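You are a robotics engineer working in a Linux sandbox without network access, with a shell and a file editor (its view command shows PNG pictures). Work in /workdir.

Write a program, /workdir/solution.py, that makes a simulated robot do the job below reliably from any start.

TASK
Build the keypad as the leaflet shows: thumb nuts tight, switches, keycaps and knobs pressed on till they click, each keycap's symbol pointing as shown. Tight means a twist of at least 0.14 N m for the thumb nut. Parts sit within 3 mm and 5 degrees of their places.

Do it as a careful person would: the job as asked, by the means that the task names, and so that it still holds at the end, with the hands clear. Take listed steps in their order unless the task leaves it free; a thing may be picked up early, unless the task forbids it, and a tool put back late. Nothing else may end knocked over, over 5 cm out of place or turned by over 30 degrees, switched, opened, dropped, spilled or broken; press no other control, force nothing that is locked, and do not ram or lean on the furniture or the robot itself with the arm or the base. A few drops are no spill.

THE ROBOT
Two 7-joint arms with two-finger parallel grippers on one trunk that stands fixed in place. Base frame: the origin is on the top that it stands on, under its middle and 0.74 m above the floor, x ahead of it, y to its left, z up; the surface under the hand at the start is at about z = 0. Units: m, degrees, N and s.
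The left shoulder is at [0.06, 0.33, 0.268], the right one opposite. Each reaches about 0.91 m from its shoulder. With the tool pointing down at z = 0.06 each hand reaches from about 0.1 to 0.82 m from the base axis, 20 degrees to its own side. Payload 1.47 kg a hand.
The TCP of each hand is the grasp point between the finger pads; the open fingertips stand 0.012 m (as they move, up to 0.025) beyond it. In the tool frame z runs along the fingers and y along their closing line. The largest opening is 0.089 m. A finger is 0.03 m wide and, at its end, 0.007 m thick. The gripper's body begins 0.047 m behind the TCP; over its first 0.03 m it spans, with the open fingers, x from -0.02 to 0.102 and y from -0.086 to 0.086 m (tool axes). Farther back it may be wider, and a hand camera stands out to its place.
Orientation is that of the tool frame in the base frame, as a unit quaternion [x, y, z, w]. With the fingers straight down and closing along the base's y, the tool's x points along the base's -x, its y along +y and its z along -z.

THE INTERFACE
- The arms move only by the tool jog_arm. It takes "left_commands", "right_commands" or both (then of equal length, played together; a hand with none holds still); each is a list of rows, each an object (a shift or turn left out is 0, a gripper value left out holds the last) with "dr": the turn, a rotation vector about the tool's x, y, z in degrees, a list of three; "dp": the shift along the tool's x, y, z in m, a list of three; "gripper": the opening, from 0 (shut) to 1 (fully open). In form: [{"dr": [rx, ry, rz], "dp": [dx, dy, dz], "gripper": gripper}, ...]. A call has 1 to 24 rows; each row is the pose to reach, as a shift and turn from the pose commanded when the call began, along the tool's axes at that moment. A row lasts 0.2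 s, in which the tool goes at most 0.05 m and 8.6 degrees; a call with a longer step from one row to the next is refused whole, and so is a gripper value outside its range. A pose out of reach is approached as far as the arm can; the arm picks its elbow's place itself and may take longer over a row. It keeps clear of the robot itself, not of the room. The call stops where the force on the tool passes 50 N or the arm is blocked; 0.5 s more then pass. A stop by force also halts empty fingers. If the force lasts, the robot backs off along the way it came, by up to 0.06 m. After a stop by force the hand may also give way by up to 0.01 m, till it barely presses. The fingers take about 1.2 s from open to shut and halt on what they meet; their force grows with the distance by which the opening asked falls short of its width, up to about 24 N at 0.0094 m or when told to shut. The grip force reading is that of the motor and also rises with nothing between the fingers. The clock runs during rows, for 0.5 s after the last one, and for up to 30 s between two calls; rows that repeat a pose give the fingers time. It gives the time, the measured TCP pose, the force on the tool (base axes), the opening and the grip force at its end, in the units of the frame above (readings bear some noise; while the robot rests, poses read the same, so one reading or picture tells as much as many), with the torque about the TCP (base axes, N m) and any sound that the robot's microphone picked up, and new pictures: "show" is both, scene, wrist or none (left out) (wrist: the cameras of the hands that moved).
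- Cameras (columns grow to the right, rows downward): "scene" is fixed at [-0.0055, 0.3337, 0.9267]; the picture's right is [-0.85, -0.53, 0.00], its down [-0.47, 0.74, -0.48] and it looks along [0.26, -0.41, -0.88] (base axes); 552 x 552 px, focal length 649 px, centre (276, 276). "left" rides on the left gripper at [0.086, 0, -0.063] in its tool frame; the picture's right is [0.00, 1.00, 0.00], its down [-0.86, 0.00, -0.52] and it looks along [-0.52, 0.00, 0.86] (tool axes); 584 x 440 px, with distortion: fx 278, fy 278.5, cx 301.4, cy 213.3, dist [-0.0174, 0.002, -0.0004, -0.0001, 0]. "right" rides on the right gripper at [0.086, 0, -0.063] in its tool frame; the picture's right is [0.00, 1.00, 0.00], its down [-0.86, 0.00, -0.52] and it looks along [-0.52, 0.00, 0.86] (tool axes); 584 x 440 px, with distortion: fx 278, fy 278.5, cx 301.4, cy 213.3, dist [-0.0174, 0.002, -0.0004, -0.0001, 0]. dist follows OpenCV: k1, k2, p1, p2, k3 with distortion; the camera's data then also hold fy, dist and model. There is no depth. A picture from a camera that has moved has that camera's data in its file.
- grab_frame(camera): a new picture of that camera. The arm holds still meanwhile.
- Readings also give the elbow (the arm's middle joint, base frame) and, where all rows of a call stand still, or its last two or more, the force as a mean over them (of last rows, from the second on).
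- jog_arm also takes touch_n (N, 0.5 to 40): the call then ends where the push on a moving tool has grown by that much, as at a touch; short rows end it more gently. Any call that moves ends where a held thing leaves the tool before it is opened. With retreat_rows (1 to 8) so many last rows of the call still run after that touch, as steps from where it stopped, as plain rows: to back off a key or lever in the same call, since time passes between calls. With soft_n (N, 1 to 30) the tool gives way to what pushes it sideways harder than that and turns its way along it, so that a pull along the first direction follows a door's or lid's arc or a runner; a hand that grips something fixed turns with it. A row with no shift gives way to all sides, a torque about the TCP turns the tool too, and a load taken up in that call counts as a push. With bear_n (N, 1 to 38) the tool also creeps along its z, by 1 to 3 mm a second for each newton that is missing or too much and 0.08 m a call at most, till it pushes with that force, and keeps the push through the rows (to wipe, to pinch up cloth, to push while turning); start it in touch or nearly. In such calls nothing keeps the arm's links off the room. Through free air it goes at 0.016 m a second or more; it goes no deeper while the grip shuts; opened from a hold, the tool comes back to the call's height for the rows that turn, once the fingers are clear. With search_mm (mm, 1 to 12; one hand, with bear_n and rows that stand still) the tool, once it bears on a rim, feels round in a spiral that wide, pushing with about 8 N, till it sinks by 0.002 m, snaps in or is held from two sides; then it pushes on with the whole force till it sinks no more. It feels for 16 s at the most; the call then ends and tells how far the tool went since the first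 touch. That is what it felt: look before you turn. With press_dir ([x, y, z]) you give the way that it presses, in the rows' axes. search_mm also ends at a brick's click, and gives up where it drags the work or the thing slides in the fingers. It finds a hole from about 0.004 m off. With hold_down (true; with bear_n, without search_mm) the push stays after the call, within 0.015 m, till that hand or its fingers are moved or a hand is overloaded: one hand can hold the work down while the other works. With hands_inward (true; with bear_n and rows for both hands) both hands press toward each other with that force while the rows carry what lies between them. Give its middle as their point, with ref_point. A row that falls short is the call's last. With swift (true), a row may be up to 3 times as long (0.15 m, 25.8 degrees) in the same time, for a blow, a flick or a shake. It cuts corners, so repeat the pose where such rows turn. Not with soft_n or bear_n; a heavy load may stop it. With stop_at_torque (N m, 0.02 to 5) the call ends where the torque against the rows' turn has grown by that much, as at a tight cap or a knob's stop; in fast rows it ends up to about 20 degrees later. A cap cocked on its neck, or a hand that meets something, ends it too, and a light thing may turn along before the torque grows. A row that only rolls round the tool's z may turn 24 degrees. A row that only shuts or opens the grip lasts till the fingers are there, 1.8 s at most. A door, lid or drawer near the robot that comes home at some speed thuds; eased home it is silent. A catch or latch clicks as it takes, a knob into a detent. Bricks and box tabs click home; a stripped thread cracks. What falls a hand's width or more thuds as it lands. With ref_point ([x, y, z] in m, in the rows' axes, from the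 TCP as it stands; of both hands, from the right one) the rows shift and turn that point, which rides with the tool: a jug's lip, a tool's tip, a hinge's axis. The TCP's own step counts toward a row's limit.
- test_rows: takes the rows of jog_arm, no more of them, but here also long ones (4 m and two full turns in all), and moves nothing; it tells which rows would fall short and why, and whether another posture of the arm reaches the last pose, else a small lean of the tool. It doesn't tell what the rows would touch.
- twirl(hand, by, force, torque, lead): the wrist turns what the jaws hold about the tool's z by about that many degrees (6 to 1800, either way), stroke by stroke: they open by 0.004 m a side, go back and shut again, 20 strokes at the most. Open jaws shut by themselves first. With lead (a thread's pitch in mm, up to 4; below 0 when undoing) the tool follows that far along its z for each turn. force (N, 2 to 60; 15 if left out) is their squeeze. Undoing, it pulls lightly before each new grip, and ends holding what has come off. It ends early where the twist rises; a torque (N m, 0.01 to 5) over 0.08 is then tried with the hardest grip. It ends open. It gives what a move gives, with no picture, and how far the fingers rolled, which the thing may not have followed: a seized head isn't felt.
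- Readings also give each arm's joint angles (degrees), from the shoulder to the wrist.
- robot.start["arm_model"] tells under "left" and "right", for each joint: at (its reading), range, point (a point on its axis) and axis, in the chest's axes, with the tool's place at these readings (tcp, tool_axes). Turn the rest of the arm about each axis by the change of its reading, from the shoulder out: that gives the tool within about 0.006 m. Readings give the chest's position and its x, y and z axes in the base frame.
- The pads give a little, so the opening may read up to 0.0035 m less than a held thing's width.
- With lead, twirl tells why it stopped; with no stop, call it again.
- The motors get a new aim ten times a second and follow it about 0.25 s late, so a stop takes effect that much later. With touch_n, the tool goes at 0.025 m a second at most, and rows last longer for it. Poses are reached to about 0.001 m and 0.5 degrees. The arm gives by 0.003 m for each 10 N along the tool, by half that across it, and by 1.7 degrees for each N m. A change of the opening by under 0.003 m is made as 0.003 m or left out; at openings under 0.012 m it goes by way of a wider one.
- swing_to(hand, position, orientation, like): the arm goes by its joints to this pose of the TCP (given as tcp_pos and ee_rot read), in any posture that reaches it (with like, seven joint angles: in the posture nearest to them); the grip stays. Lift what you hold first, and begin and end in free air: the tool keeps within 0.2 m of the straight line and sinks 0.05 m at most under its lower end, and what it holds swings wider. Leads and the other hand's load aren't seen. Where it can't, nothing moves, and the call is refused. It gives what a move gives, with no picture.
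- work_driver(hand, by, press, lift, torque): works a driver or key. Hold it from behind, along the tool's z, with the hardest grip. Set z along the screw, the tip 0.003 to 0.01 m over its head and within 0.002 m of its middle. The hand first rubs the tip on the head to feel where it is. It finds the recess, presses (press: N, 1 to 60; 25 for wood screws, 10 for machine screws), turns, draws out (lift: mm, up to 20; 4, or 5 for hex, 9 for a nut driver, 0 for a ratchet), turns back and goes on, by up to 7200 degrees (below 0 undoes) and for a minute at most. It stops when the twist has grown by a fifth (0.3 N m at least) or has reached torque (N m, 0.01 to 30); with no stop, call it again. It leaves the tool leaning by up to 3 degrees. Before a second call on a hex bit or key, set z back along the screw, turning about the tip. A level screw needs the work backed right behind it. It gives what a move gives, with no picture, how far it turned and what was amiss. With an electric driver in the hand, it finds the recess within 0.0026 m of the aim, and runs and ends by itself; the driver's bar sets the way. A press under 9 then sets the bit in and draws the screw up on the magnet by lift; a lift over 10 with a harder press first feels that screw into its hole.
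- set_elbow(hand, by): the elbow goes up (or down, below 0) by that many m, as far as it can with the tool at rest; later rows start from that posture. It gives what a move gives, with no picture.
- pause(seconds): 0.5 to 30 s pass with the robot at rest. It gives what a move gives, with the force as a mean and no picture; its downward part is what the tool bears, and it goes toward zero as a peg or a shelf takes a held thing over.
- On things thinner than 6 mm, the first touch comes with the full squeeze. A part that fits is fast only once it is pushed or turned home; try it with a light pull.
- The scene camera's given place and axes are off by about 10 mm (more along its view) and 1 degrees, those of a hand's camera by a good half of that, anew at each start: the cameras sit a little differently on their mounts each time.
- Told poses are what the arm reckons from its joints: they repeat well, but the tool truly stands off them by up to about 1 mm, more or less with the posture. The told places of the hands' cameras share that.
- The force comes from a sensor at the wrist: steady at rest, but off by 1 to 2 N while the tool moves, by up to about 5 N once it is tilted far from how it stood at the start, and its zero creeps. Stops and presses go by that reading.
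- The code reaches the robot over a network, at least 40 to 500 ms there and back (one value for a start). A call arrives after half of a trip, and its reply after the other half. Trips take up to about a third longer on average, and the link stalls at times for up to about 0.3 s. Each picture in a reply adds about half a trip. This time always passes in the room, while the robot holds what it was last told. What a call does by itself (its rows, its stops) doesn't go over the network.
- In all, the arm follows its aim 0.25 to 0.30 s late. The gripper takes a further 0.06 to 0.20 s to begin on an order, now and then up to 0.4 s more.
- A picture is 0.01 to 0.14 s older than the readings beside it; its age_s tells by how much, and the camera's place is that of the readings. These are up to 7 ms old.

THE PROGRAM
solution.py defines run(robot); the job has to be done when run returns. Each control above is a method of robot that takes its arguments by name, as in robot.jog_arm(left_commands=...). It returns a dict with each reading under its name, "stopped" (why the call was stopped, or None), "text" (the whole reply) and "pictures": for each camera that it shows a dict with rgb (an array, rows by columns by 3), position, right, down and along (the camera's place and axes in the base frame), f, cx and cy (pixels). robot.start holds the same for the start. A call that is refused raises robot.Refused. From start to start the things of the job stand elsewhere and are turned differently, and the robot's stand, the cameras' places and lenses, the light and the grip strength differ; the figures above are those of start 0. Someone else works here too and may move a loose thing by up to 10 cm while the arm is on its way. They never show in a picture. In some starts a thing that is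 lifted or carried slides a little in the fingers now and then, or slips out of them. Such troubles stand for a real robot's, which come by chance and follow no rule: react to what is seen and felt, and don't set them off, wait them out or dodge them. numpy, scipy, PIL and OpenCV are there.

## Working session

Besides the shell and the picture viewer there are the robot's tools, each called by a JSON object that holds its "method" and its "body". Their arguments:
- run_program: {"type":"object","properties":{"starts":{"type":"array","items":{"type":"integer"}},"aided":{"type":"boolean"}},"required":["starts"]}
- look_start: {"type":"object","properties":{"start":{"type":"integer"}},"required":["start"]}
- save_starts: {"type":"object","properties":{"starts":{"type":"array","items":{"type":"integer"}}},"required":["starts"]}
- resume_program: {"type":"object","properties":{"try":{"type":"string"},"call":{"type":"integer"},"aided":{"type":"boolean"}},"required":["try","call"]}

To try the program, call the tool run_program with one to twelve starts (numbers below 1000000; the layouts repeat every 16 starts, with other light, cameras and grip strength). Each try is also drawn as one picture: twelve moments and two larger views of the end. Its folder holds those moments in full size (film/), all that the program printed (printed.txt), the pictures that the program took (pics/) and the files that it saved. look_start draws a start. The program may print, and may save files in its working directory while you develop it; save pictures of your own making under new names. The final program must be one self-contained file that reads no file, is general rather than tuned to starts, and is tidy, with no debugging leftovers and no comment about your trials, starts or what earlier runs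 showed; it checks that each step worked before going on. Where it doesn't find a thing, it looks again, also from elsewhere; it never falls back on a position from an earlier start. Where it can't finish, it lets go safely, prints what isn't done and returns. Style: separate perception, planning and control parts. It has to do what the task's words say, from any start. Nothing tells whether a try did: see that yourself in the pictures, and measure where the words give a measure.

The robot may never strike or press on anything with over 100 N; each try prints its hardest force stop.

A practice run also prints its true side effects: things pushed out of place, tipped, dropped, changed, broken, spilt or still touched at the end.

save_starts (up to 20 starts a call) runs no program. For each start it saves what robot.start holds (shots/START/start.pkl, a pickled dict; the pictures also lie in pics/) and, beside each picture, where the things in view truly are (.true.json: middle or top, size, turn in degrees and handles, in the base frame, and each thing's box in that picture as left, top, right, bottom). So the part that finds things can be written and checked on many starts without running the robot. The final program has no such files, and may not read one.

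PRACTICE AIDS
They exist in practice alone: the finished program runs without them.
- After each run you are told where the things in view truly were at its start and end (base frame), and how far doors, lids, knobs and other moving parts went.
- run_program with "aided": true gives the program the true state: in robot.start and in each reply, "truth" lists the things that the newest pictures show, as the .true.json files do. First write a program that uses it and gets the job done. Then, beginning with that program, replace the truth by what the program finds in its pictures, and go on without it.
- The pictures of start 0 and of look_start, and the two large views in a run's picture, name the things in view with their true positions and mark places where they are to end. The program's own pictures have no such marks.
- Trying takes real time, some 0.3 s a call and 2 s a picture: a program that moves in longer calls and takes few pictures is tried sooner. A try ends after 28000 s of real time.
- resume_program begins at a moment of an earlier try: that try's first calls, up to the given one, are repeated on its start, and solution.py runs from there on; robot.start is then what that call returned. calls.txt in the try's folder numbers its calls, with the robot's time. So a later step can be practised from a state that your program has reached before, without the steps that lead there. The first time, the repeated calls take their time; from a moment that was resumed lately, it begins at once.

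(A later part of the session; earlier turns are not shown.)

```bash
cd /workdir && cat src/f_control.py && cat src/e_planning.py
```

```text
# ==========================================================================
# Control: moving, feeling and looking with one arm
# ==========================================================================

CALL_ROWS = 24
NUT_PITCH = 0.8


class Setback(Exception):
    """A step didn't go as planned; the robot looks the table over and tries again."""


@dataclass
class Load:
    """A part in the fingers: its pose in the tool's frame, and how the camera saw it there."""
    part: Part
    width: float
    held: np.ndarray
    seen: np.ndarray


class Arm:
    """One arm. It keeps track of the commanded pose, from which the robot counts its rows."""

    def __init__(self, robot, hand):
        self.robot, self.hand, self.lens = robot, hand, Lens()
        self.load = None
        self.trim = np.zeros(3)  # The offset at which its last parts found their way in.
        self.rest(robot.start)

    def rest(self, reply):
        """Takes in a reply after which the commanded pose is the measured one."""
        self.reply = reply
        self.aim, self.aim_samples = self.pose, 3

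    def reading(self, name):
        return self.reply[f"{self.hand}_{name}"]

    def reports(self, words):
        return words in self.reply["text"]

    @property
    def pose(self):
        return make_pose(Rotation.from_quat(self.reading("ee_rot")).as_matrix(),
                         self.reading("tcp_pos"))

    @property
    def opening(self):
        return self.reading("grip_width")

    @property
    def outline(self):
        """Points all over the hand and what it holds, in the tool's frame."""
        points = hand_points(round(self.opening, 3))
        if self.load is None:
            return points
        corners = transform(self.load.held, self.load.part.shape.corners)
        return np.vstack([points, corners.repeat(2, 0)])

    def rows(self, path, opening=None):
        """Rows for a path; their turns run on past half a turn without a jump."""
        grip = {} if opening is None else {"gripper": float(np.clip(opening / FULL_OPENING, 0, 1))}
        rows, last = [], np.zeros(3)
        for step in (invert(self.aim) @ pose for pose in path):
            vector = rotation_vector(step)
            options = vector + np.outer((0, -360, 360), unit(vector))
            last = options[np.argmin(np.linalg.norm(options - last, axis=1))]
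            rows.append(dict(dp=step[:3, 3].tolist(), dr=last.tolist(), **grip))
        return {f"{self.hand}_commands": rows}

    def reaches(self, path):
        if min(stretch(self.hand, pose) for pose in path) < LEAST_STRETCH:
            return False
        picks = np.unique(np.linspace(len(path) - 1, 0, CALL_ROWS).round().astype(int))
        try:
            reply = self.robot.test_rows(**self.rows([path[i] for i in picks]))
        except self.robot.Refused:
            return False
        return "every row is in reach" in reply["text"]

    def jog(self, leg, opening=None, **options):
        """Plays one call's worth of poses; tells whether they ran without a stop."""
        self.reply = self.robot.jog_arm(**self.rows(leg, opening), **options)
        if not self.reply["stopped"]:
            self.aim = leg[-1]
        elif self.reports("lies on the row's line"):
            nearest = min(leg, key=lambda pose: abs(pose[2, 3] - self.pose[2, 3]))
            self.aim = shift(z=self.pose[2, 3] - nearest[2, 3]) @ nearest
        else:
            self.rest(self.reply)
        if self.load and (self.reports("left the tool") or self.opening < 0.5 * self.load.width):
            kind, self.load = self.load.part.kind, None
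            raise Setback(f"the {NAMES[kind]} slipped out of the fingers")
        return not self.reply["stopped"]

    def arrive(self):
        """Gives a lagging arm time; tells whether it has come to its aim."""
        for _ in range(3):
            error = invert(self.aim) @ self.pose
            if np.linalg.norm(error[:3, 3]) < 3 * MM:
                self.aim_samples = min(self.aim_samples + 1, 8)
                error = np.r_[error[:3, 3], np.radians(rotation_vector(error))]
                self.aim = self.aim @ small_pose(error / self.aim_samples)
                return True
            if self.reports("out of reach") or not self.jog([self.aim] * 4):
                break
        self.rest(self.reply)
        return False

    def follow(self, path, opening=None, **options):
        """Runs along a path; tells whether its end was reached without a stop."""
        return all(self.jog(path[first:first + CALL_ROWS], opening, **options) and self.arrive()
                   for first in range(0, len(path), CALL_ROWS))

    def move(self, target):
        if not self.follow(straight_path(self.aim, target)):
            raise Setback("the arm was stopped on a short move")

    def rise(self, height=HOVER):
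        self.follow(straight_path(self.aim, shift(z=height) @ self.aim))

    def creep(self, targets, force):
        """Goes slowly through poses, ending downward; tells whether it touched something."""
        stops = [self.aim, *targets]
        return not self.follow([pose for start, end in zip(stops, stops[1:])
                                for pose in straight_path(start, end, 0.003)], touch_n=force)

    def route(self, start, end, obstacles, before=()):
        """The safest way between two poses that the arm can follow after a path, or None."""
        ways = routes(self.hand, start, end, self.outline, obstacles)[:4]
        return next((way for way in ways if self.reaches([*before, *way])), None)

    def fly(self, ends, obstacles):
        """Goes through free air to the first of the poses that is in reach."""
        for end in ends:
            way = self.route(self.aim, end, obstacles)
            if way:
                if not self.follow(way):
                    raise Setback("the arm was stopped on its way")
                return end
        raise Setback("a place is out of the arm's reach")

    @property
    def twisted(self):
        """Whether the elbow has wandered so far aside that the joints may run out."""
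        joints = self.reading("joint angles")
        return abs(joints[2]) > 60 or abs(joints[4]) > 40

    def swing(self, end):
        """Goes by the joints to an upright pose high in the air, with the elbow straight up."""
        side = 1 if self.hand == "left" else -1
        like = [-side * bearing(self.hand, end)[0], -30, 0, 145, 0, 65,
                side * (wrist_angle(self.hand, end) - 180)]
        try:
            self.rest(self.robot.swing_to(
                hand=self.hand, position=end[:3, 3].tolist(), like=[float(angle) for angle in like],
                orientation=Rotation.from_matrix(end[:3, :3]).as_quat().tolist()))
        except self.robot.Refused as refusal:
            raise Setback("the arm can't swing clear") from refusal

    def grip(self, opening):
        self.follow([self.aim], opening)

    def release(self, slack=0.008):
        self.load = None
        self.grip(self.opening + slack)

    def press(self, force):
        """Pushes down in small steps, up to a force or a click; tells whether it clicked.

        Under load the arm bends away from its shoulder, so each step leads a little toward it.
        """
        idle, clicked = np.array(self.reading("wrist_force")), False
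        inward = unit(SHOULDERS[self.hand] - self.aim[:2, 3])
        for _ in range(14):
            push = self.reading("wrist_force") - idle
            depth = np.clip(0.3 * (force + 2 - push[2]), 1, 2.5)
            step = np.r_[0.4 * depth * inward + 0.15 * push[:2], -depth] * MM
            stopped = push[2] > force or not self.jog([shift(*step) @ self.aim] * 3)
            clicked = self.reports("snap")
            if clicked or stopped:
                break
        self.jog([make_pose(self.aim[:3, :3], self.pose[:3, 3])] * 2)
        self.rest(self.reply)
        return clicked

    def twirl(self, degrees, torque):
        """Screws down what lies between the fingers; tells whether the torque was reached."""
        self.load = None
        self.rest(self.robot.twirl(hand=self.hand, by=float(degrees), torque=torque, lead=NUT_PITCH))
        return self.reports("rose to the torque")

    def look(self):
        picture = self.robot.grab_frame(camera=self.hand)["pictures"][self.hand]
        return View(picture, self.lens, self.pose, self.opening)


# ==========================================================================
# Planning: what lies where, and how a hand can get at it
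# ==========================================================================

LEAST_STRETCH = 0.13  # Folded tighter than this, an arm swings its elbow down to the table.
FINGERS_DOWN = make_pose(np.diag([-1.0, 1.0, -1.0]))
ROW_SHIFT, ROW_TURN = 0.045, 7.8
HALF_FINGER = 0.015
HOVER = 0.055
FLIP_PITCHES = range(-64, 0, 8)


@dataclass(eq=False)
class Grasp:
    """A way to take a part; purpose is "fit", "move" or "flip"."""
    hand: str
    tool: np.ndarray
    width: float
    opening: float
    purpose: str
    cost: float
    spin: float = 0.0


class Obstacles:
    """Height maps of all that a hand has to keep clear of."""

    def __init__(self, room, but=None):
        known = np.zeros(MAP_SIZE, np.float32)
        for solid, pose in room.blockers(but):
            inside = cv2.fillConvexPoly(np.zeros(MAP_SIZE, np.uint8), footprint(solid, pose), 1) > 0
            top = transform(pose, solid.high)
            normal = pose[:3, 2]
            if normal[2] > 0.8:
                heights = top[0, 2] - (MAP_POINTS[inside] - top[0, :2]) @ normal[:2] / normal[2]
            else:
                heights = transform(pose, solid.corners)[:, 2].max()
            known[inside] = np.maximum(known[inside], heights)
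        for middle, radius in ROBOT_FEET:
            distance = np.linalg.norm(MAP_POINTS - middle, axis=-1)
            known[distance < radius] = 0.012
            known[distance < radius - 0.018] = 0.4
        self.maps = np.dstack([cv2.dilate(known, disc(0.003)), cv2.dilate(known, disc(0.009)),
                               np.float32(room.clutter)])
        self.clearance = CELL * cv2.distanceTransform(
            np.uint8((known == 0) & (room.clutter == 0)), cv2.DIST_L2, 5)

    def risk(self, points):
        """0 where the points are clear of everything, 10 and more where they hit a known thing."""
        cells = np.clip(to_cells(points), 0, np.array(MAP_SIZE[::-1]) - 1)
        heights = sample(self.maps, cells, cv2.INTER_NEAREST)
        depths = np.where(heights > 0, heights - points[..., 2:], 0).reshape(-1, 3)
        hit, close, unsure = np.clip(depths.max(0), 0, None)
        return (10 * (hit > 0) + 20 * np.mean(depths[:, 0] > 0) + 1.2 * (close > 0)
                + 4 * np.tanh(unsure / 0.012) + 20 * np.mean(depths[:, 2] > 0))

    def hand_risk(self, tool, opening):
        return self.risk(transform(tool, hand_points(round(opening, 3))))


def tool_pose(position, yaw, pitch=0.0):
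    """The tool with its fingers down. At yaw 0 they close along y and the camera is at -x;
    a pitch above 0 lowers the camera's side."""
    return flat_pose(*position, yaw) @ turn("y", -pitch) @ FINGERS_DOWN


def heading(tool):
    return np.degrees(np.arctan2(-tool[0, 1], tool[1, 1]))


def bearing(hand, pose):
    """The direction and distance of a pose from a hand's shoulder."""
    x, y = pose[:2, 3] - SHOULDERS[hand]
    return np.degrees(np.arctan2(y, x)), np.hypot(x, y)


def wrist_angle(hand, tool):
    return (heading(tool) - bearing(hand, tool)[0]) % 360


def stretch(hand, tool):
    """How far the wrist joint is from the shoulder, with the elbow straight up."""
    flange = (tool @ shift(z=-0.247))[:3, 3] - (*SHOULDERS[hand], SHOULDER_HEIGHT)
    outward = unit(flange * (1, 1, 0))
    return np.linalg.norm(flange - 0.076 * unit(outward - outward @ tool[:3, 2] * tool[:3, 2]))


def strain(hand, tool):
    """0 for a pose in the middle of an arm's range, growing toward its limits."""
    distance, span = bearing(hand, tool)[1], stretch(hand, tool)
    forearm = bearing(hand, tool @ shift(z=-0.27))[1]
    outward = np.degrees(np.arcsin(np.clip((distance - forearm) / 0.27, -1, 1)))
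    other = bearing(HANDS[hand == "left"], tool)[1]
    return (20 * (span < LEAST_STRETCH + 0.004) + max(0.16 - span, 0) * 50
            + max(span - 0.38, 0) * 5 + max(span - 0.59, 0) * 150 + max(0.25 - other, 0) * 60
            + max(outward - 10 - 90 * max(distance - 0.3, 0), 0) * 0.3
            + max(abs(wrist_angle(hand, tool) - 175) - 150, 0) * 0.12)


def straight_path(start, end, step=ROW_SHIFT):
    motion = invert(start) @ end
    vector = np.r_[motion[:3, 3], np.radians(rotation_vector(motion))]
    count = int(np.ceil(max(np.linalg.norm(vector[:3]) / step,
                            np.degrees(np.linalg.norm(vector[3:])) / ROW_TURN, 1e-6)))
    return [start @ small_pose(vector * i / count) for i in range(1, count + 1)]


def arc_path(hand, start, end):
    """A way round the shoulder on which the wrist stays within its range."""
    def coordinates(pose):
        lean = rotation_vector(turn("z", -heading(pose)) @ pose @ FINGERS_DOWN)
        return np.r_[bearing(hand, pose), pose[2, 3], wrist_angle(hand, pose), lean]

    def pose_at(direction, distance, z, wrist, *lean):
        angle = np.radians(direction)
        x, y = SHOULDERS[hand] + distance * np.array([np.cos(angle), np.sin(angle)])
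        return (flat_pose(x, y, z, direction + wrist)
                @ small_pose(np.r_[0, 0, 0, np.radians(lean)]) @ FINGERS_DOWN)

    first, last = coordinates(start), coordinates(end)
    change = last - first
    length = np.linalg.norm([np.radians(change[0]) * max(first[1], last[1]), *change[1:3]])
    angle = np.linalg.norm([change[0] + change[3], *change[4:]])
    count = int(np.ceil(max(length / ROW_SHIFT, angle / ROW_TURN, abs(change[3]) / 12, 1e-6)))
    return [pose_at(*(first + change * i / count)) for i in range(1, count + 1)]


def open_air(hand, tool, z):
    """An upright pose with about the same wrist angle, away from the robot and the far side."""
    side = 1 if hand == "right" else -1
    direction = side * np.clip(side * bearing(hand, tool)[0], 30, 60)
    x, y = SHOULDERS[hand] + 0.33 * turn("z", direction)[:2, 0]
    return tool_pose((x, y, z), direction + np.clip(wrist_angle(hand, tool), 30, 330))


def routes(hand, start, end, points, obstacles):
    """Ways through free air for a hand whose outline is the points, the safest first."""
    def raised(pose, floor):
        return shift(z=max(floor - transform(pose, points)[:, 2].min(), 0)) @ pose

    if gap(start, end) < 3 * MM and np.linalg.norm(rotation_vector(invert(start) @ end)) < 3:
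        return [straight_path(start, end)]
    ways = []
    for floor, detour in itertools.product((0.05, 0.09, 0.15), (False, True)):
        stops = [start, raised(start, floor), raised(end, floor), end]
        if detour:
            stops[2:2] = [open_air(hand, stop, stop[2, 3]) for stop in stops[1:3]]
        path = [pose for a, b in zip(stops, stops[1:]) if not np.allclose(a, b, atol=1e-4)
                for pose in arc_path(hand, a, b)] or [end]
        flight = [pose for pose in path if min(gap(pose, start), gap(pose, end)) > 0.004] or [end]
        cost = max(obstacles.risk(transform(pose, points[::2]) - (0, 0, 0.008))
                   + max(strain(hand, pose) - 3, 0) for pose in flight)
        ways.append((cost + 8 * floor + 0.7 * detour, path))
    return [path for _, path in sorted(ways, key=by_score)]


def level_frame(part):
    """A level frame under a small part's middle; if it lies on its side, its top faces -x."""
    up = part.pose[:3, 2]
    on_side = abs(up[2]) < np.cos(np.radians(20))
    yaw = np.degrees(np.arctan2(-up[1], -up[0])) if on_side else yaw_of(part.pose)
    return flat_pose(*part.middle[:2, 3], part.corners[:, 2].min(), yaw), on_side


def pinch(frame, x, y, tip, yaw, pitch, width, middle=0.0, aside=0.0):
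    """The tool round the point (x, y, middle) of a frame, its lowest corner at the height tip."""
    sine, cosine = np.sin(np.radians(pitch)), np.cos(np.radians(pitch))
    depth = (middle - tip - HALF_FINGER * abs(sine) + aside * sine) / cosine
    return frame @ tool_pose((x, y, middle), yaw, pitch) @ shift(-aside, 0, depth - tip_reach(width))


def holds(part):
    """The ways to close the fingers on a part, as (tool, width, purpose, cost)."""
    pitches = (12, -12, 24, -24, 34, -36, -48)
    if part.kind in LARGE:
        for x, y, tip, yaw, width, cost, fits in LARGE_HOLDS[part.kind]:
            for pitch in (0,) + pitches:
                low = tip if pitch == 0 or part.kind != "weight" else 1.5
                tool = pinch(part.pose, x * MM, y * MM, low * MM, yaw, pitch, width * MM,
                             (low + 5) * MM)
                purpose = "fit" if fits and pitch == 0 and tilt_of(part.pose) < 25 else "move"
                yield tool, width * MM, purpose, cost + abs(pitch) / 30
        return
    frame, on_side = level_frame(part)
    middle = part.middle[2, 3] - frame[2, 3]
    level = tilt_of(part.pose) < 3
    for yaw in range(0, 360, 30):
        square = yaw % 90 == 0 or (part.kind in ROUND and not on_side)
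        width = np.ptp(transform(invert(frame @ turn("z", yaw)), part.corners)[:, 1])
        if square and part.toppled and (yaw == 0 or not on_side):
            for pitch in (10, 0):
                tool = pinch(frame, 0, 0, 1.2 * MM, yaw, pitch, width, middle, -8 * MM)
                yield tool, width, "flip", 1 - pitch / 10
        if square and level and not part.toppled:
            tip, neck = SMALL_HOLDS.get(part.kind, SMALL_HOLDS["cap"])
            for aside in (0, 5, -5):
                tool = pinch(frame, 0, 0, tip * MM, yaw, 0, neck * MM, middle, aside * MM)
                yield tool, neck * MM, "fit", abs(aside) * 0.3
        for pitch, aside in [(0, 0), (0, 9), (0, -9)] + [(p, np.sign(p) * 8) for p in pitches]:
            tool = pinch(frame, 0, 0, 1.3 * MM, yaw, pitch, width, middle, aside * MM)
            yield tool, width, "move", abs(pitch) / 30 + 0.2 * bool(aside) + 5 * (not square)


def fitting_cost(hand, tool, width, room, obstacles):
    """How awkward a tool pose at the keypad is; the camera should look along the keypad."""
    local = invert(room.case.pose) @ tool
    camera = transform(local, CAMERA_MOUNT[:3, 3])
    return (strain(hand, tool) + obstacles.hand_risk(tool, width + 0.007)
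            + 2.5 * abs(np.sin(np.radians(heading(local)))) + 4 * max(abs(camera[0]) - 0.08, 0))


def spins(part, tool):
    """The turns about its own axis with which a part is right at its site."""
    if part.kind in ROUND:
        return [yaw - heading(invert(part.pose) @ tool) for yaw in range(0, 360, 90)]
    return {"weight": (0, 180), "switch": (0, 90, 180, 270)}.get(part.kind, (0,))


def grasps(part, site, room, obstacles, busy_hand=None):
    """The grasps for a part, the best first; without a site, only those that move it aside."""
    found = []
    for tool, width, purpose, cost in holds(part):
        risk, opening = min(
            (obstacles.hand_risk(tool, opening) + extra, opening) for opening, extra in
            ((min(width + 0.014, FULL_OPENING), 0), (min(width + 0.008, FULL_OPENING), 0.5)))
        cost += risk + sum(3 for failed in room.failed_grasps if gap(failed, tool) < 0.012
                           and np.linalg.norm(rotation_vector(invert(failed) @ tool)) < 8)
        for hand in HANDS:
            grasp = Grasp(hand, tool, width, opening, purpose,
                          cost + strain(hand, tool) + 0.4 * (hand != busy_hand))
            if purpose == "fit" and site is not None:
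                for spin in spins(part, tool):
                    goal = room.case.pose @ site.release @ turn("z", spin) @ invert(part.pose) @ tool
                    extra = (fitting_cost(hand, goal, width, room, obstacles)
                             + abs(wrist_angle(hand, goal) - wrist_angle(hand, tool)) / 600)
                    found.append(replace(grasp, cost=grasp.cost + extra, spin=spin))
            found.append(grasp if purpose == "flip" else
                         replace(grasp, purpose="move", cost=grasp.cost + 4.5))
    return sorted(found, key=lambda grasp: grasp.cost)


def carried_along(tool, old, new):
    """A tool pose that follows a part's middle from an old pose to a new one, and keeps its lean."""
    return (shift(*new[:3, 3]) @ turn("z", yaw_of(new @ invert(old))) @ shift(*-old[:3, 3]) @ tool)


def lookouts(grasp, part, obstacles):
    """Poses over a grasp from which the camera sees the part as steeply as it can."""
    for ahead in (0.07, 0.045, 0.02):
        step = transform(turn("z", heading(grasp.tool)), (ahead, 0, HOVER))
        pose = shift(*step) @ grasp.tool
        _, down, along = transform(invert(pose @ CAMERA_MOUNT), part.middle[:3, 3])
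        if (part.kind in SMALL and abs(down) < 0.55 * along
                and obstacles.hand_risk(shift(z=-0.01) @ pose, grasp.opening) < 0.5):
            yield pose
    yield shift(z=HOVER) @ grasp.tool


def feeling(kind, heights):
    """Offsets at which to try a part in its site: mm along the tool's x and y, degrees about z.

    Each lies next to the one at which the part has sunk most, by the heights noted so far.
    """
    if kind in WIDE:
        spots = [(x, y, yaw) for x in (0, -1, 1) for y in (0, 0.6, -0.6, 1.2, -1.2)
                 for yaw in (0, 0.4, -0.4) if y or not yaw]
    else:
        step = 0.9 if kind == "weight" else 0.6
        spots = [(step * (i + j / 2), step * j * 0.866, 0) for i in range(-3, 4) for j in range(-3, 4)]
    best = (0, 0, 0)
    for _ in range(19):
        spot = min(spots, key=lambda spot: math.dist(spot, best) + 0.4 * math.hypot(*spot))
        spots.remove(spot)
        yield spot
        best = min(heights, key=lambda spot: heights[spot] + 0.4 * math.hypot(*spot))


def viewpoints(hand, middle, obstacles):
    """Tool poses from which a hand's camera sees a small part from three sides: (cost, poses)."""
    def options(direction):
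        for aside, height in itertools.product((0, 30, -30, 60, -60), (0.06, 0.1, 0.15)):
            eye = flat_pose(*middle[:3, 3], direction) @ shift(-0.03 - height / 2, 0, height)
            tool = eye @ turn("z", aside) @ tool_pose((CAMERA_MOUNT[0, 3], 0, 0), 0)
            yield (strain(hand, tool) + obstacles.hand_risk(shift(z=-0.01) @ tool, FULL_OPENING)
                   + 15 * height + abs(wrist_angle(hand, tool) - 180) / 200), tool

    stops = [min(options(bearing(hand, middle)[0] + side), key=by_score)
             for side in (60, 180, 300)]
    return sum(cost for cost, _ in stops), [tool for _, tool in stops]


def workable(case, room):
    """Whether a hand can work, and turn right round, at both ends of a case that stands there."""
    ends = [case @ shift(x * MM, y * MM) for x, y in STUDS]
    for end in ends:
        ring = transform(end, lift_ring(circle(110), 0))
        if sample(room.clutter, to_cells(ring)).max() > 0.09 or any(
                np.linalg.norm(end[:2, 3] - foot) < 0.12 + radius for foot, radius in ROBOT_FEET):
            return False
    return any(all(0.21 < bearing(hand, end)[1] < 0.66 for end in ends) for hand in HANDS)


def resting_pose(load, yaw, flip):
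    """How a held part stands when it first meets the table, with its middle over the origin."""
    part = load.part
    if flip:
        pose = max((tool_pose((0, 0, 0), yaw, pitch) @ load.held for pitch in FLIP_PITCHES),
                   key=lambda pose: pose[2, 2])
    elif part.kind in LARGE:
        pose = turn("z", yaw)
    else:
        pose = turn("z", yaw) @ invert(level_frame(part)[0]) @ part.pose
    body = np.vstack([part.shape.corners, transform(invert(load.held), hand_points(load.width))])
    return shift(*-(pose @ part.shape.middle)[:2, 3], -transform(pose, body)[:, 2].min()) @ pose


def resting_places(load, hand, tool, room, flip=False):
    """Tool poses that set a held part down on free table, the best first."""
    part, obstacles, places = load.part, Obstacles(room, load.part), []
    spots = MAP_POINTS[::8, ::8].reshape(-1, 2)
    distances = np.linalg.norm(spots - SHOULDERS[hand], axis=1)
    spots = spots[(distances > 0.24) & (distances < 0.58) & (spots[:, 0] > 0.17)
                  & (np.abs(spots[:, 1]) < 0.3)]
    patch = np.array(list(itertools.product(*(
        np.linspace(-side / 2, side / 2, int(side / 0.008) + 2) for side in part.shape.size[:2]))))
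    for yaw in range(0, 360, 15):
        pose, options = resting_pose(load, yaw, flip), []
        covered = spots[:, None] + patch @ turn("z", -yaw_of(pose))[:2, :2]
        free = sample(obstacles.clearance, to_cells(covered)).min(1)
        costs = (10 * (free < 0.004) - 3 * np.minimum(free / 0.035, 1)
                 + 2 * np.linalg.norm(spots - tool[:2, 3], axis=1))
        for i in np.argsort(costs)[:150 if part.kind == "case" or flip else 12]:
            goal = shift(*spots[i]) @ pose @ invert(load.held)
            wrist = wrist_angle(hand, goal)
            if not (flip and abs(wrist % 180 - 90) > 20
                    or part.kind == "case" and not workable(goal @ load.held, room)):
                options.append((costs[i] + strain(hand, goal) + abs(wrist - wrist_angle(hand, tool)) / 300
                                + obstacles.hand_risk(goal, load.width + 0.012), goal))
        if options:
            cost, goal = min(options, key=by_score)
            site = room.next_site(part.kind)
            if site is not None and not flip and not part.toppled:
                cost += grasps(Part(part.kind, goal @ load.held), site, room, obstacles)[0].cost
            places.append((cost, goal))
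    return [goal for _, goal in sorted(places, key=by_score)]
```

```bash
cd /workdir && cat exp/dev.py && cat exp/lg.sh && cat exp/mk.sh
```

```text
# ---------------------------------------------------------------- development only
import re, resource, pickle, os, time, traceback
np.set_printoptions(suppress=True, linewidth=220, precision=2)
KIND={'keypad case':'case','switch plate':'plate','circuit board':'board','brass weight':'weight','key switch':'switch','thumb nut':'nut','dial knob':'knob'}
def kind_of(t): return KIND.get(t['name'],t['name'].split()[0])
class Spy:
    def __init__(s, robot):
        s.r=robot; s.start=robot.start; s.Refused=robot.Refused; s.n=0; s.truth=robot.start.get('truth'); s.t=0
    def __getattr__(s, name):
        f=getattr(s.r,name)
        def call(**kw):
            s.n+=1
            try: r=f(**kw)
            except s.Refused as e: log('REFUSED',name,str(e)[:200]); raise
            if r.get('truth'): s.truth=r['truth']
            s.t=r.get('t',s.t)
            if name=='test_rows':
                if 'every row is in reach' not in r['text']: log('  short',re.sub(r'hand would fall short: row [\d, ]+ \(| \(1 is at the shoulder\)','',re.sub(r'\s+',' ',r['text']))[:80])
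            elif name!='grab_frame':
                ex=[l.replace("the force on the tool changed by as much as was asked; the commanded pose now lies on the row's line, as far along as the tool got",'touch').replace('; the commanded pose is now the measured one','') for l in r['text'].split('\n') if not l.startswith(('left_','right_','chest','t:','left joints','right joints','stops so far'))]
                h=kw.get('hand') or ('left' if 'left_commands' in kw else 'right')
                if ex or PRESSING or 'bear_n' in kw or 'touch_n' in kw or name!='jog_arm':
                    a=JOB.arms[h]; s_=''
                    if a.load and JOB.room.case is not None:
                        P=make_pose(Rotation.from_quat(r[h+'_ee_rot']).as_matrix(),r[h+'_tcp_pos']); s_='part %s'%pp(invert(JOB.room.case.pose)@P@a.load.held)
                    log('  ',name[:5],h[0],{k:v for k,v in kw.items() if 'commands' not in k and k not in('hand','lead','like','position','orientation')},'z %.1f'%(r[h+'_tcp_pos'][2]*1e3),'F',r[h+'_wrist_force'],'w %.1f'%(1e3*r[h+'_grip_width']),s_,[x[:200] for x in ex])
            return r
        return call
SPY=JOB=None; LOG=open('log.txt','w'); NV=[0]
def log(*a): print(f'[{SPY.n} {SPY.t:.0f}s v{NV[0]-1}]',*a,file=LOG,flush=True)
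def pp(p): return np.r_[p[:3,3]*1e3,rotation_vector(p@turn('z',-yaw_of(p)))[:2],yaw_of(p)]
def near_truth(part):
    T=[t for t in SPY.truth or [] if kind_of(t)==part.kind]
    if not T: return ''
    t=min(T,key=lambda t:np.linalg.norm(t['centre']-part.middle[:3,3])); return 'true d%s yaw %s tilt %s'%((t['centre']-part.middle[:3,3])*1e3,t['yaw'],t['tilt'])
def room_state(r):
    P=lambda p: None if p is None else (p.kind,p.pose,p.doubtful)
    return dict(case=P(r.case),fitted=[SITES.index(s) for s in r.fitted],loose=[P(p) for p in r.loose],on_site=P(r.on_site),failed=list(r.failed_grasps),mirages=list(r.mirages))
def hook(cls,name,after=None,before=None):
    f=getattr(cls,name) if not isinstance(cls,dict) else cls[name]
    def g(*a,**k):
        c=before(*a,**k) if before else None
        r=f(*a,**k)
        if after: after(r,c,*a,**k)
        return r
    if isinstance(cls,dict): cls[name]=g
    else: setattr(cls,name,g)
def _look(v,c,a):
    v.index=NV[0]; NV[0]+=1; L=a.load
    pickle.dump(dict(pic=v.picture,hand=a.hand,tool=v.tool,opening=v.opening,mount=a.lens.mount,grey=a.lens.grey,truth=SPY.truth,n=SPY.n,room=room_state(JOB.room),load=L and (L.part.kind,L.held,L.seen),joints=a.reading('joint angles')),open(f'view{v.index:03d}.pkl','wb'))
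hook(Arm,'look',_look)
def _follow(r,c,a,path,*x,**k):
    if not r and not a.reply['stopped']: log('  NOT ARRIVED',a.hand,pp(invert(path[-1])@a.pose),'J',a.reading('joint angles'),'rows',len(path))
hook(Arm,'follow',_follow)
def _closer(r,c,p,views,bl): log('  closer',p.kind,r,'sup %.2f'%support(p.shape,p.pose,views,bl),'d',pp(invert(c)@p.pose),'z %.1f'%(p.pose[2,3]*1e3),'col %.2f'%colour_share(p,views,bl),near_truth(p),
    *(['sym',np.array([w[0] for w in read_symbol(p.kind,p.pose,views[-1:],bl)[:2]])] if p.kind in CAP_COLOURS else []))
hook(Part,'look_closer',_closer,lambda p,*a:p.pose)
def _round(r,c,p,views,bl): log('  ROUND',p.kind,r,'views',[v.index for v in views],'sup %.2f'%support(p.shape,p.pose,views,bl),'col %.2f'%colour_share(p,views,bl),'from',c[:3,3]*1e3,'to',p.middle[:3,3]*1e3,'tilt %.0f'%np.degrees(np.arccos(np.clip(p.pose[2,2],-1,1))),near_truth(p))
hook(Part,'look_round',_round,lambda p,*a:p.middle)
def _track(r,c,room,views,guess=None,blockers=()): log('  track',r,'sup %.2f'%support(room.keypad,room.case.pose,views,blockers),'d',pp(invert(c)@room.case.pose)[[0,1,2,5]],'z %.1f'%(room.case.pose[2,3]*1e3))
hook(Room,'track_keypad',_track,lambda r,*a,**k:r.case.pose)
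def _inspect(r,c,room,site,views): log('  inspect',site.kind,*(['none'] if r is None else [pp(invert(room.case.pose@site.seat)@r.pose),'sup %.2f'%support(r.shape,r.pose,views),'col %.2f'%colour_share(r,views),near_truth(r)]))
hook(Room,'inspect',_inspect)
def _inhand(r,c,part,held,view,resting): log('  inhand',part.kind,'rest' if resting else 'air','sup %.2f'%r[0],'d(tool)',(r[1][:3,3]-held[:3,3])*1e3,rotation_vector(r[1]@invert(held)),near_truth(Part(part.kind,view.tool@r[1])))
hook(globals(),'see_in_hand',_inhand)
def _survey(r,c,job,site=None):
    room=job.room; log('SURVEY',job.surveys,'cpu %.0f'%(time.process_time()-c),'views',len(job.views),'mem',resource.getrusage(0).ru_maxrss>>10,'case',room.case and pp(room.case.pose)[[0,1,2,5]],'missing',{k:room.missing(k) for k in COUNTS if room.missing(k)},'odd',[(p.kind,pp(p.pose)) for p in room.loose if tilt_of(p.pose)>3 or p.toppled or p.pose[2,3]>0.004])
    pickle.dump(dict(room=room_state(room),clutter=room.clutter,views=job.views,lens={h:(a.lens.mount,a.lens.grey) for h,a in job.arms.items()}),open(f'survey{job.surveys}.pkl','wb'))
hook(Job,'survey',_survey,lambda *a:time.process_time())
hook(Job,'find_strays',None,lambda job,views:setattr(job,'views',[v.index for v in views]))
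PRESSING=[]; hook(Arm,'press',lambda r,c,a,f:(PRESSING.clear(),log('  PRESSED',f,r)),lambda *a:PRESSING.append(1))
def _choose(r,c,job,parts,site): p,g=r; log('CHOOSE',p.kind,pp(p.pose)[[0,1,2,5]],g.hand,g.purpose,'cost %.1f'%g.cost,'head %.0f wrist %.0f tilt %.0f'%(heading(g.tool),wrist_angle(g.hand,g.tool),tilt_of(g.tool)),'open %.0f'%(g.opening*1e3),'spin %.0f'%g.spin,'span %.3f'%stretch(g.hand,g.tool))
hook(Job,'choose',_choose)
hook(Job,'set_down',lambda r,c,job,arm,flip=False: log('SET DOWN',c.kind,pp(c.pose),'flip' if flip else ''),lambda job,arm,flip=False: arm.load.part)
hook(Job,'feel_top',lambda r,c,*a: log('  top %.1f'%r))
def _step(job,step,site=None):
    k=len(STEPS); STEPS.append(0); log('STEP',k,step.__name__,site and (site.kind,site.x,site.y),'call',SPY.n)
    pickle.dump(dict(n=SPY.n,room=room_state(job.room),clutter=job.room.clutter,surveys=job.surveys,stale=job.stale,busy=job.busy_hand,arms={h:(a.aim,a.aim_samples,a.lens.mount,a.lens.grey) for h,a in job.arms.items()}),open(f'step{k:02d}.pkl','wb'))
STEPS=[]; hook(Job,'persist',None,_step)
_si=Setback.__init__
def _sinit(s,*a): _si(s,*a); log('SETBACK',*a)
Setback.__init__=_sinit
def load_room(room,d):
    P=lambda p: None if p is None else Part(*p)
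    room.case,room.loose=P(d['case']),[P(p) for p in d['loose']]; room.failed_grasps,room.mirages=d['failed'],d['mirages']
    for i in d['fitted']: room.take_in(SITES[i])
    room.on_site=P(d['on_site'])
ATTEMPTS=4; RESUME=None; LAST=99; EXPERIMENT=None
_ji=Job.__init__
def _jinit(job,robot):
    global JOB; _ji(job,robot); JOB=job
    first=0
    if RESUME:
        first=RESUME[1]; d=pickle.load(open(f'/workdir/runs/{RESUME[0]}/step{first:02d}.pkl','rb')); SPY.n=d['n']; STEPS.extend([0]*first)
        load_room(job.room,d['room']); job.room.clutter=d['clutter']; job.surveys,job.stale,job.busy_hand=d['surveys'],d['stale'],d['busy']
        for h,a in job.arms.items(): a.aim,a.aim_samples,a.lens.mount,a.lens.grey=d['arms'][h]
    steps=list(job.steps())[first:LAST+1]; job.steps=lambda: steps
    if EXPERIMENT: EXPERIMENT(job)
Job.__init__=_jinit
_run=run
def run(robot):
    global SPY; SPY=Spy(robot); t0=time.time()
    try: _run(SPY)
    except Exception: log(traceback.format_exc()); print(traceback.format_exc()[-900:])
    log('END real %.0f cpu %.0f'%(time.time()-t0,time.process_time()))
#!/bin/bash
# lg.sh run from-pattern [lines]: compact log
f=/workdir/runs/$1/log.txt; n=$(grep -n -m1 -- "${2:-STEP 0}" $f | cut -d: -f1)
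tail -n +$n $f | head -${3:-60} | sed -E "s/stopped in row ([0-9]+) \((left|right) hand\): /r\1 /; s/\{'touch_n': ([0-9.]+)\}/t\1/; s/jog_a //; s/ +/ /g; s/\[ /[/g; s/ \]/]/g; s/ \[\]$//; s/ J \[.*//; s/-?0\. /0 /g" | cut -c1-${4:-200}
#!/bin/bash
# mk.sh ["python lines"]: development build; mk.sh final: the plain program
cd /workdir
if [ "$1" = final ]; then cat src/[a-g]_*.py > solution.py; else cat src/[a-g]_*.py exp/dev.py > solution.py; for l in "$@"; do if [ -f "$l" ]; then cat "$l"; else echo "$l"; fi >> solution.py; done; fi
python3 -m py_compile solution.py && python3 -m pyflakes solution.py 2>/dev/null | head
```

```bash
cd /workdir && grep -n "SETBACK\|NOT ARRIVED\|STEP" runs/033_start14/log.txt | cut -c1-260 | head -80
```

```text
1:[0 0s v-1] STEP 0 place_case None call 0
3:[54 52s v15] STEP 1 lay_in ('weight', 0, 0) call 54
17:[85 120s v19] STEP 2 lay_in ('board', 0, 0) call 85
28:[111 150s v25] STEP 3 lay_in ('plate', 0, 0) call 111
39:[134 169s v31] STEP 4 g None call 134
42:[187 220s v47] STEP 5 start_nut ('nut', -84, 0) call 187
59:[221 378s v53] STEP 6 start_nut ('nut', 84, 0) call 221
78:[259 540s v59] STEP 7 tighten_nuts None call 259
97:[295 665s v65] STEP 8 click_on ('switch', -52, 18) call 295
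118:[328 701s v70] STEP 9 click_on ('switch', -24, 18) call 328
135:[353 726s v75] STEP 10 click_on ('switch', 4, 18) call 353
152:[379 755s v80] STEP 11 click_on ('switch', -52, -18) call 379
169:[404 782s v85] STEP 12 click_on ('switch', -24, -18) call 404
186:[433 816s v90] STEP 13 click_on ('switch', 4, -18) call 433
203:[458 842s v95] STEP 14 click_on ('red', -52, 18) call 458
218:[481 869s v100] STEP 15 click_on ('green', -24, 18) call 481
227:[498 886s v101]   NOT ARRIVED right [-18.63   0.33 -28.38  -0.15  -0.    -0.29] J [3.0, -27.6, 12.0, 168.7, 9.4, 72.7, 0.6] rows 1
228:[498 886s v101] SETBACK the arm was stopped on a short move
230:[499 886s v101]   NOT ARRIVED right [21.88  0.14 32.28 -0.01  0.11  0.  ] J [3.0, -27.9, 12.0, 168.7, 9.4, 72.9, 0.6] rows 1
247:[586 1005s v123]   NOT ARRIVED right [15.73 -0.09 35.39 -0.08 -0.03 -0.09] J [-3.8, -36.8, 26.9, 178.8, 22.4, 61.7, -5.6] rows 2
280:[618 1005s v123] SETBACK a place is out of the arm's reach
282:[619 1010s v123]   NOT ARRIVED right [16.22  0.26 36.67 -0.    0.   -0.  ] J [-3.8, -36.8, 26.9, 178.8, 22.3, 61.7, -5.6] rows 1
315:[651 1010s v123] SETBACK a place is out of the arm's reach
317:[652 1016s v123]   NOT ARRIVED right [16.29 -0.03 36.53 -0.    0.   -0.  ] J [-3.8, -36.8, 26.9, 178.8, 22.3, 61.7, -5.6] rows 1
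350:[684 1016s v123] SETBACK a place is out of the arm's reach
352:[685 1021s v123]   NOT ARRIVED right [16.29 -0.03 36.53 -0.    0.   -0.  ] J [-3.8, -36.8, 26.9, 178.8, 22.3, 61.7, -5.6] rows 1
385:[717 1021s v123] SETBACK a place is out of the arm's reach
```

```bash
cd /workdir && sed -n 218,252p runs/033_start14/log.txt | cut -c1-330
```

```text
[481 869s v100] STEP 15 click_on ('green', -24, 18) call 481
[487 878s v100]    swing r {} z 219.5 F [0.2, 0.4, -1.2] w 20.4  []
[488 878s v100] CHOOSE green [ 157.81 -287.7     0.02 -174.18] right move cost 6.2 head -174 wrist 164 tilt 34 open 32 spin 0 span 0.186
[489 878s v100]   short right row 16: the arm would meet the robot's body; short by 0.019 m and 9.0 degr
[490 878s v100]   short right row 16: the arm would meet the robot's body; short by 0.006 m and 3.0 degr
[491 878s v100]   short right row 22: the arm would meet the robot's body; short by 0.018 m and 3.0 degr
[492 878s v100]   short right row 16: the arm would meet the robot's body; short by 0.004 m and 2.0 degr
[496 884s v101]   closer green True sup 0.82 d [ 0.47 -0.64 -0.04 -0.    0.   -0.52] z -0.0 col 0.89 true d[0.72 0.11 0.82] yaw -174.0 tilt 0 sym [0.98 0.78]
[498 886s v101]    jog_a r {} z 84.7 F [0.0, 0.6, -1.3] w 31.6  ["right hand out of reach, approached as far as the arm can: row 1 (row 1: the arm would meet the robot's body; short by 0.034 m and 0.0 degrees)"]
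[498 886s v101]   NOT ARRIVED right [-18.63   0.33 -28.38  -0.15  -0.    -0.29] J [3.0, -27.6, 12.0, 168.7, 9.4, 72.7, 0.6] rows 1
[498 886s v101] SETBACK the arm was stopped on a short move
[499 886s v101]    jog_a r {} z 85.7 F [-0.2, 0.4, -1.3] w 31.6  ["right hand out of reach, approached as far as the arm can: row 1 (row 1: the arm would meet the robot's body; short by 0.039 m and 0.0 degrees)"]
[499 886s v101]   NOT ARRIVED right [21.88  0.14 32.28 -0.01  0.11  0.  ] J [3.0, -27.9, 12.0, 168.7, 9.4, 72.9, 0.6] rows 1
[530 922s v109]    swing l {} z 220.3 F [0.1, -0.1, -0.7] w 24.8  []
[555 942s v117]   track True sup 0.72 d [ 0.09 -0.45  0.11 -0.22] z -0.2
[555 942s v117]   inspect green none
[568 985s v120]   ROUND green True views [118, 119, 120] sup 0.70 col 0.78 from [ 157.67 -287.      5.24] to [ 157.57 -287.02    5.29] tilt 0 true d[0.43 0.02 0.71] yaw -174.0 tilt 0
[568 985s v120] SURVEY 3 cpu 27 views 16 mem 404 case [243.22 -35.99  -0.23 -91.17] missing {} odd []
[569 985s v120]   short right row 10: the arm would meet the robot's body; short by 0.007 m and 5.0 degr
[570 985s v120] CHOOSE green [ 157.57 -287.02    0.09 -173.06] right move cost 6.5 head -173 wrist 164 tilt 24 open 32 spin 0 span 0.139
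[571 985s v120]   short right row 24: the arm would meet the robot's body; short by 0.02 m and 2.0 degre
[572 985s v120]   short right row 23: the arm would meet the robot's body; short by 0.008 m and 1.0 degr
[573 985s v120]   short right row 23: the arm would meet the robot's body; short by 0.01 m and 1.0 degre
[574 985s v120]   short right row 8: the arm would meet the robot's body; short by 0.003 m and 4.0 degre
[579 998s v121]   closer green True sup 0.81 d [-0.03 -0.19 -0.1  -0.    0.   -1.81] z -0.0 col 0.79 true d[ 0.41 -0.17  0.81] yaw -174.0 tilt 0 sym [0.98 0.78]
[582 1000s v122]   closer green True sup 0.75 d [-0.01  0.21 -0.01 -0.    0.    0.  ] z -0.0 col 0.81 true d[0.38 0.04 0.82] yaw -174.0 tilt 0 sym [0.93 0.7 ]
[583 1003s v122]    jog_a r {'touch_n': 4} z 30.3 F [0.1, 0.5, -1.4] w 32.0  []
[585 1004s v123]   inhand green rest sup 0.53 d(tool) [-0.44  0.12  0.2 ] [-0.39  0.   -0.88] true d[ 0.85 -0.53  0.82] yaw -174.0 tilt 0
[586 1005s v123]    jog_a r {} z 46.8 F [-0.3, 0.4, -1.3] w 17.6 part [252.7  -80.06  16.71  -0.03  -0.05 -83.55] ["right hand out of reach, approached as far as the arm can: row 1 (row 1: the arm would meet the robot's body; short by 0.011 m and 0.0 degrees)"]
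[586 1005s v123]   NOT ARRIVED right [15.73 -0.09 35.39 -0.08 -0.03 -0.09] J [-3.8, -36.8, 26.9, 178.8, 22.4, 61.7, -5.6] rows 2
[587 1005s v123]   short right row 1: the arm would meet the robot's body; short by 0.033 m and 0.0 degre
[588 1005s v123]   short right row 1: the arm would meet the robot's body; short by 0.037 m and 0.0 degre
[589 1005s v123]   short right row 1: the arm would meet the robot's body; short by 0.033 m and 0.0 degre
[590 1005s v123]   short right row 1: the arm would meet the robot's body; short by 0.044 m and 0.0 degre
[591 1005s v123]   short right row 1: the arm would meet the robot's body; short by 0.033 m and 0.0 degre
```

```bash
cd /workdir && for k in 0 5 6 11 4 8 15; do echo == $k; grep -n "SETBACK\|NOT ARRIVED\|END" runs/033_start$k/log.txt | cut -c1-220 | head -24; done
```

```text
== 0
39:[139 210s v28] SETBACK no plate is in sight
288:[667 1191s v131] SETBACK no grasp for the green keycap is in reach
295:[729 1302s v147]   NOT ARRIVED right [ 2.11 -0.32 -3.74 -0.13  0.44  0.03] J [30.7, -41.3, 39.5, 171.8, 17.9, 78.1, -22.3] rows 1
297:[734 1308s v148]   NOT ARRIVED right [ 2.9   0.61 -1.95 -0.27  0.66 -0.71] J [29.0, -41.7, 39.9, 171.8, 18.6, 78.4, -22.7] rows 1
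298:[734 1308s v148] SETBACK the arm was stopped on a short move
299:[738 1314s v148]   NOT ARRIVED right [-3.94  0.05  5.1   0.27 -1.15  0.79] J [29.7, -48.6, 35.4, 168.8, 15.3, 89.2, -23.7] rows 1
309:[811 1438s v168]   NOT ARRIVED right [-3.18 -0.1  -2.91 -0.35 -0.3   0.03] J [-2.7, -30.4, 72.3, 160.6, 19.2, 81.5, 154.8] rows 2
310:[811 1438s v168] SETBACK the arm was stopped on a short move
319:[891 1571s v187]   NOT ARRIVED right [ 2.04  1.   -3.09 -0.51  0.41 -0.3 ] J [22.5, -45.0, 47.9, 171.3, 23.2, 80.1, -27.0] rows 1
321:[896 1577s v188]   NOT ARRIVED right [ 2.69  0.65 -2.06 -0.37  0.57 -0.51] J [22.8, -45.4, 47.5, 171.5, 23.4, 80.3, -27.3] rows 1
322:[896 1577s v188] SETBACK the arm was stopped on a short move
323:[900 1583s v188]   NOT ARRIVED right [-4.6  -1.7   5.32  0.95 -0.94  0.64] J [24.1, -52.3, 41.4, 168.7, 19.3, 91.2, -28.2] rows 1
324:[903 1588s v188] END real 1830 cpu 251
== 5
38:[184 305s v38] SETBACK the weight doesn't find its way in
40:[187 311s v38] SETBACK the weight slipped out of the fingers
45:[248 416s v55] SETBACK the weight isn't where it was
96:[457 792s v108] SETBACK the keypad isn't where it was
141:[585 1180s v133]   NOT ARRIVED left [-0.63 -0.71  3.2  -0.34  0.33  0.26] J [51.8, -74.7, -45.1, 132.1, -45.9, 109.2, -42.1] rows 21
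142:[585 1180s v133] SETBACK the arm was stopped on its way
205:[742 1472s v168] SETBACK the switch slipped out of the fingers
260:[883 1674s v199] SETBACK something is in the way of the fingers at the switch
271:[961 1803s v218]   NOT ARRIVED left [ 1.71 -0.15 -2.87  0.2   0.3   0.02] J [-2.6, -30.2, 5.9, 170.2, 2.3, 73.5, -2.3] rows 1
273:[966 1809s v219]   NOT ARRIVED left [ 2.39  0.81 -1.97 -0.35  0.51 -0.23] J [-1.9, -30.6, 6.1, 170.4, 2.4, 73.6, -3.1] rows 1
274:[966 1809s v219] SETBACK the arm was stopped on a short move
275:[970 1815s v219]   NOT ARRIVED left [-3.14 -0.13  4.72  0.18 -0.83  0.31] J [-1.7, -37.8, 5.6, 167.5, 2.0, 84.5, -3.6] rows 1
286:[1046 1945s v239]   NOT ARRIVED left [-6.79  0.69 -7.24  0.1   0.06 -0.25] J [-68.0, -23.9, 74.1, 157.4, 16.7, 80.6, 161.0] rows 2
287:[1046 1945s v239] SETBACK the arm was stopped on a short move
304:[1131 2088s v260] SETBACK something is in the way of the fingers at the switch
305:[1135 2093s v260] END real 2302 cpu 348
== 6
26:[108 147s v24] SETBACK something is in the way of the fingers at the board
201:[535 956s v109]   NOT ARRIVED right [-0.87 -2.5  -1.9  -0.08 -0.31  0.16] J [21.0, -51.4, -37.2, 135.5, -28.4, 89.5, -63.8] rows 21
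202:[535 956s v109] SETBACK the arm was stopped on its way
236:[645 1084s v134]   NOT ARRIVED left [-2.43  0.4  -3.97 -0.41 -0.07  0.06] J [-46.7, -47.9, 84.0, 157.7, 26.8, 85.2, 136.6] rows 2
237:[645 1084s v134] SETBACK the arm was stopped on a short move
255:[717 1179s v151] SETBACK the switch isn't in its place
267:[794 1291s v171]   NOT ARRIVED left [-46.43  -0.08 -52.    -0.09  -0.04  -0.1 ] J [24.1, 2.3, 6.7, 146.4, -6.3, 79.1, 176.1] rows 2
268:[794 1291s v171] SETBACK the arm was stopped on a short move
295:[895 1419s v193]   NOT ARRIVED left [18.33  0.25 42.38 -0.28 -0.13  0.19] J [3.8, -32.9, 8.6, 180.2, 6.3, 56.9, -3.8] rows 2
328:[927 1419s v193] SETBACK a place is out of the arm's reach
330:[928 1427s v193]   NOT ARRIVED left [16.47 -0.24 36.45 -0.    0.   -0.  ] J [3.8, -32.9, 8.7, 180.2, 6.3, 56.9, -3.8] rows 1
363:[960 1427s v193] SETBACK a place is out of the arm's reach
364:[960 1427s v193] END real 1828 cpu 236
== 11
25:[164 231s v38]   NOT ARRIVED right [-1.49  0.39  4.02  0.13 -0.3   0.14] J [12.6, 17.0, 57.9, 131.6, -22.2, 41.7, -48.8] rows 20
26:[164 231s v38] SETBACK the arm was stopped on its way
230:[618 1073s v136]   NOT ARRIVED right [-2.66  0.06 -2.05 -0.11 -0.38  0.05] J [62.9, -51.7, -85.0, 157.9, -28.6, 85.6, -132.4] rows 2
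231:[618 1073s v136] SETBACK the arm was stopped on a short move
242:[700 1190s v157]   NOT ARRIVED right [ 12.72  -0.03 -14.71   0.1    0.1    0.16] J [71.1, -35.8, -93.8, 159.0, -23.0, 73.0, -143.7] rows 8
243:[700 1190s v157] SETBACK something is in the way of the fingers at the green keycap
245:[701 1191s v157]   NOT ARRIVED right [-29.77   0.13  26.71   0.     0.    -0.  ] J [71.1, -35.8, -93.8, 159.0, -23.0, 73.0, -143.7] rows 1
251:[706 1192s v157]   NOT ARRIVED right [-127.42    0.54  114.34    0.      0.     -0.  ] J [71.1, -35.8, -93.8, 159.0, -23.0, 73.0, -143.7] rows 4
261:[786 1304s v176]   NOT ARRIVED right [ 5.58  2.74 -8.26 -1.2   1.09 -0.71] J [2.0, -32.5, 6.0, 171.0, 2.7, 74.4, -1.5] rows 1
263:[791 1310s v177]   NOT ARRIVED right [-3.8  -1.83  5.7   1.01 -0.55  0.41] J [1.6, -28.4, 5.3, 169.4, 3.7, 73.6, -1.5] rows 1
264:[791 1310s v177] SETBACK the arm was stopped on a short move
282:[880 1426s v199]   NOT ARRIVED right [25.14 -0.08 38.13  0.1  -0.23  0.  ] J [2.4, -18.4, 23.4, 172.0, 0.3, 58.5, -12.8] rows 2
315:[912 1426s v199] SETBACK a place is out of the arm's reach
317:[913 1431s v199]   NOT ARRIVED right [22.64  0.12 33.1  -0.02  0.14  0.04] J [2.4, -18.4, 23.4, 172.0, 0.3, 58.5, -12.8] rows 1
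350:[945 1431s v199] SETBACK a place is out of the arm's reach
351:[945 1431s v199] END real 1791 cpu 256
== 4
16:[90 148s v19]   NOT ARRIVED right [-103.21  -78.27  -16.68    0.84    0.3    12.03] J [67.5, 34.9, -20.2, 89.7, 10.1, 55.6, -108.7] rows 27
17:[90 148s v19] SETBACK the arm was stopped on its way
61:[277 423s v69] SETBACK the thumb nut slipped out of the fingers
396:[890 1524s v185] END real 1799 cpu 165
== 8
30:[108 185s v19] SETBACK the weight doesn't find its way in
61:[226 388s v45] SETBACK no plate is in sight
198:[577 1252s v115] SETBACK the switch doesn't find its way in
219:[653 1388s v132] SETBACK the switch isn't in its place
238:[731 1527s v152] SETBACK the switch isn't in its place
306:[901 1809s v186]   NOT ARRIVED right [-65.72  60.3  -15.43   0.09  -0.07   3.2 ] J [51.5, 28.9, 12.0, 99.9, -7.3, 52.1, -29.6] rows 26
307:[901 1809s v186] SETBACK the arm was stopped on its way
471:[1216 2296s v253] END real 2552 cpu 302
== 15
207:[460 854s v94]   NOT ARRIVED left [-17.25   0.26 -26.15  -0.38  -0.29  -0.17] J [45.5, -30.2, 15.6, 171.3, -3.5, 70.5, -18.2] rows 1
208:[460 854s v94] SETBACK the arm was stopped on a short move
210:[461 855s v94]   NOT ARRIVED left [21.45 -0.05 31.49  0.07  0.09 -0.02] J [45.5, -30.8, 15.5, 171.2, -3.4, 71.1, -18.3] rows 1
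291:[658 1106s v136]   NOT ARRIVED right [-1.74 -1.42  2.    0.    0.    0.1 ] J [17.6, -49.4, -36.2, 136.2, -26.6, 87.5, -66.4] rows 21
292:[658 1106s v136] SETBACK the arm was stopped on its way
379:[847 1326s v177] END real 1704 cpu 163
```

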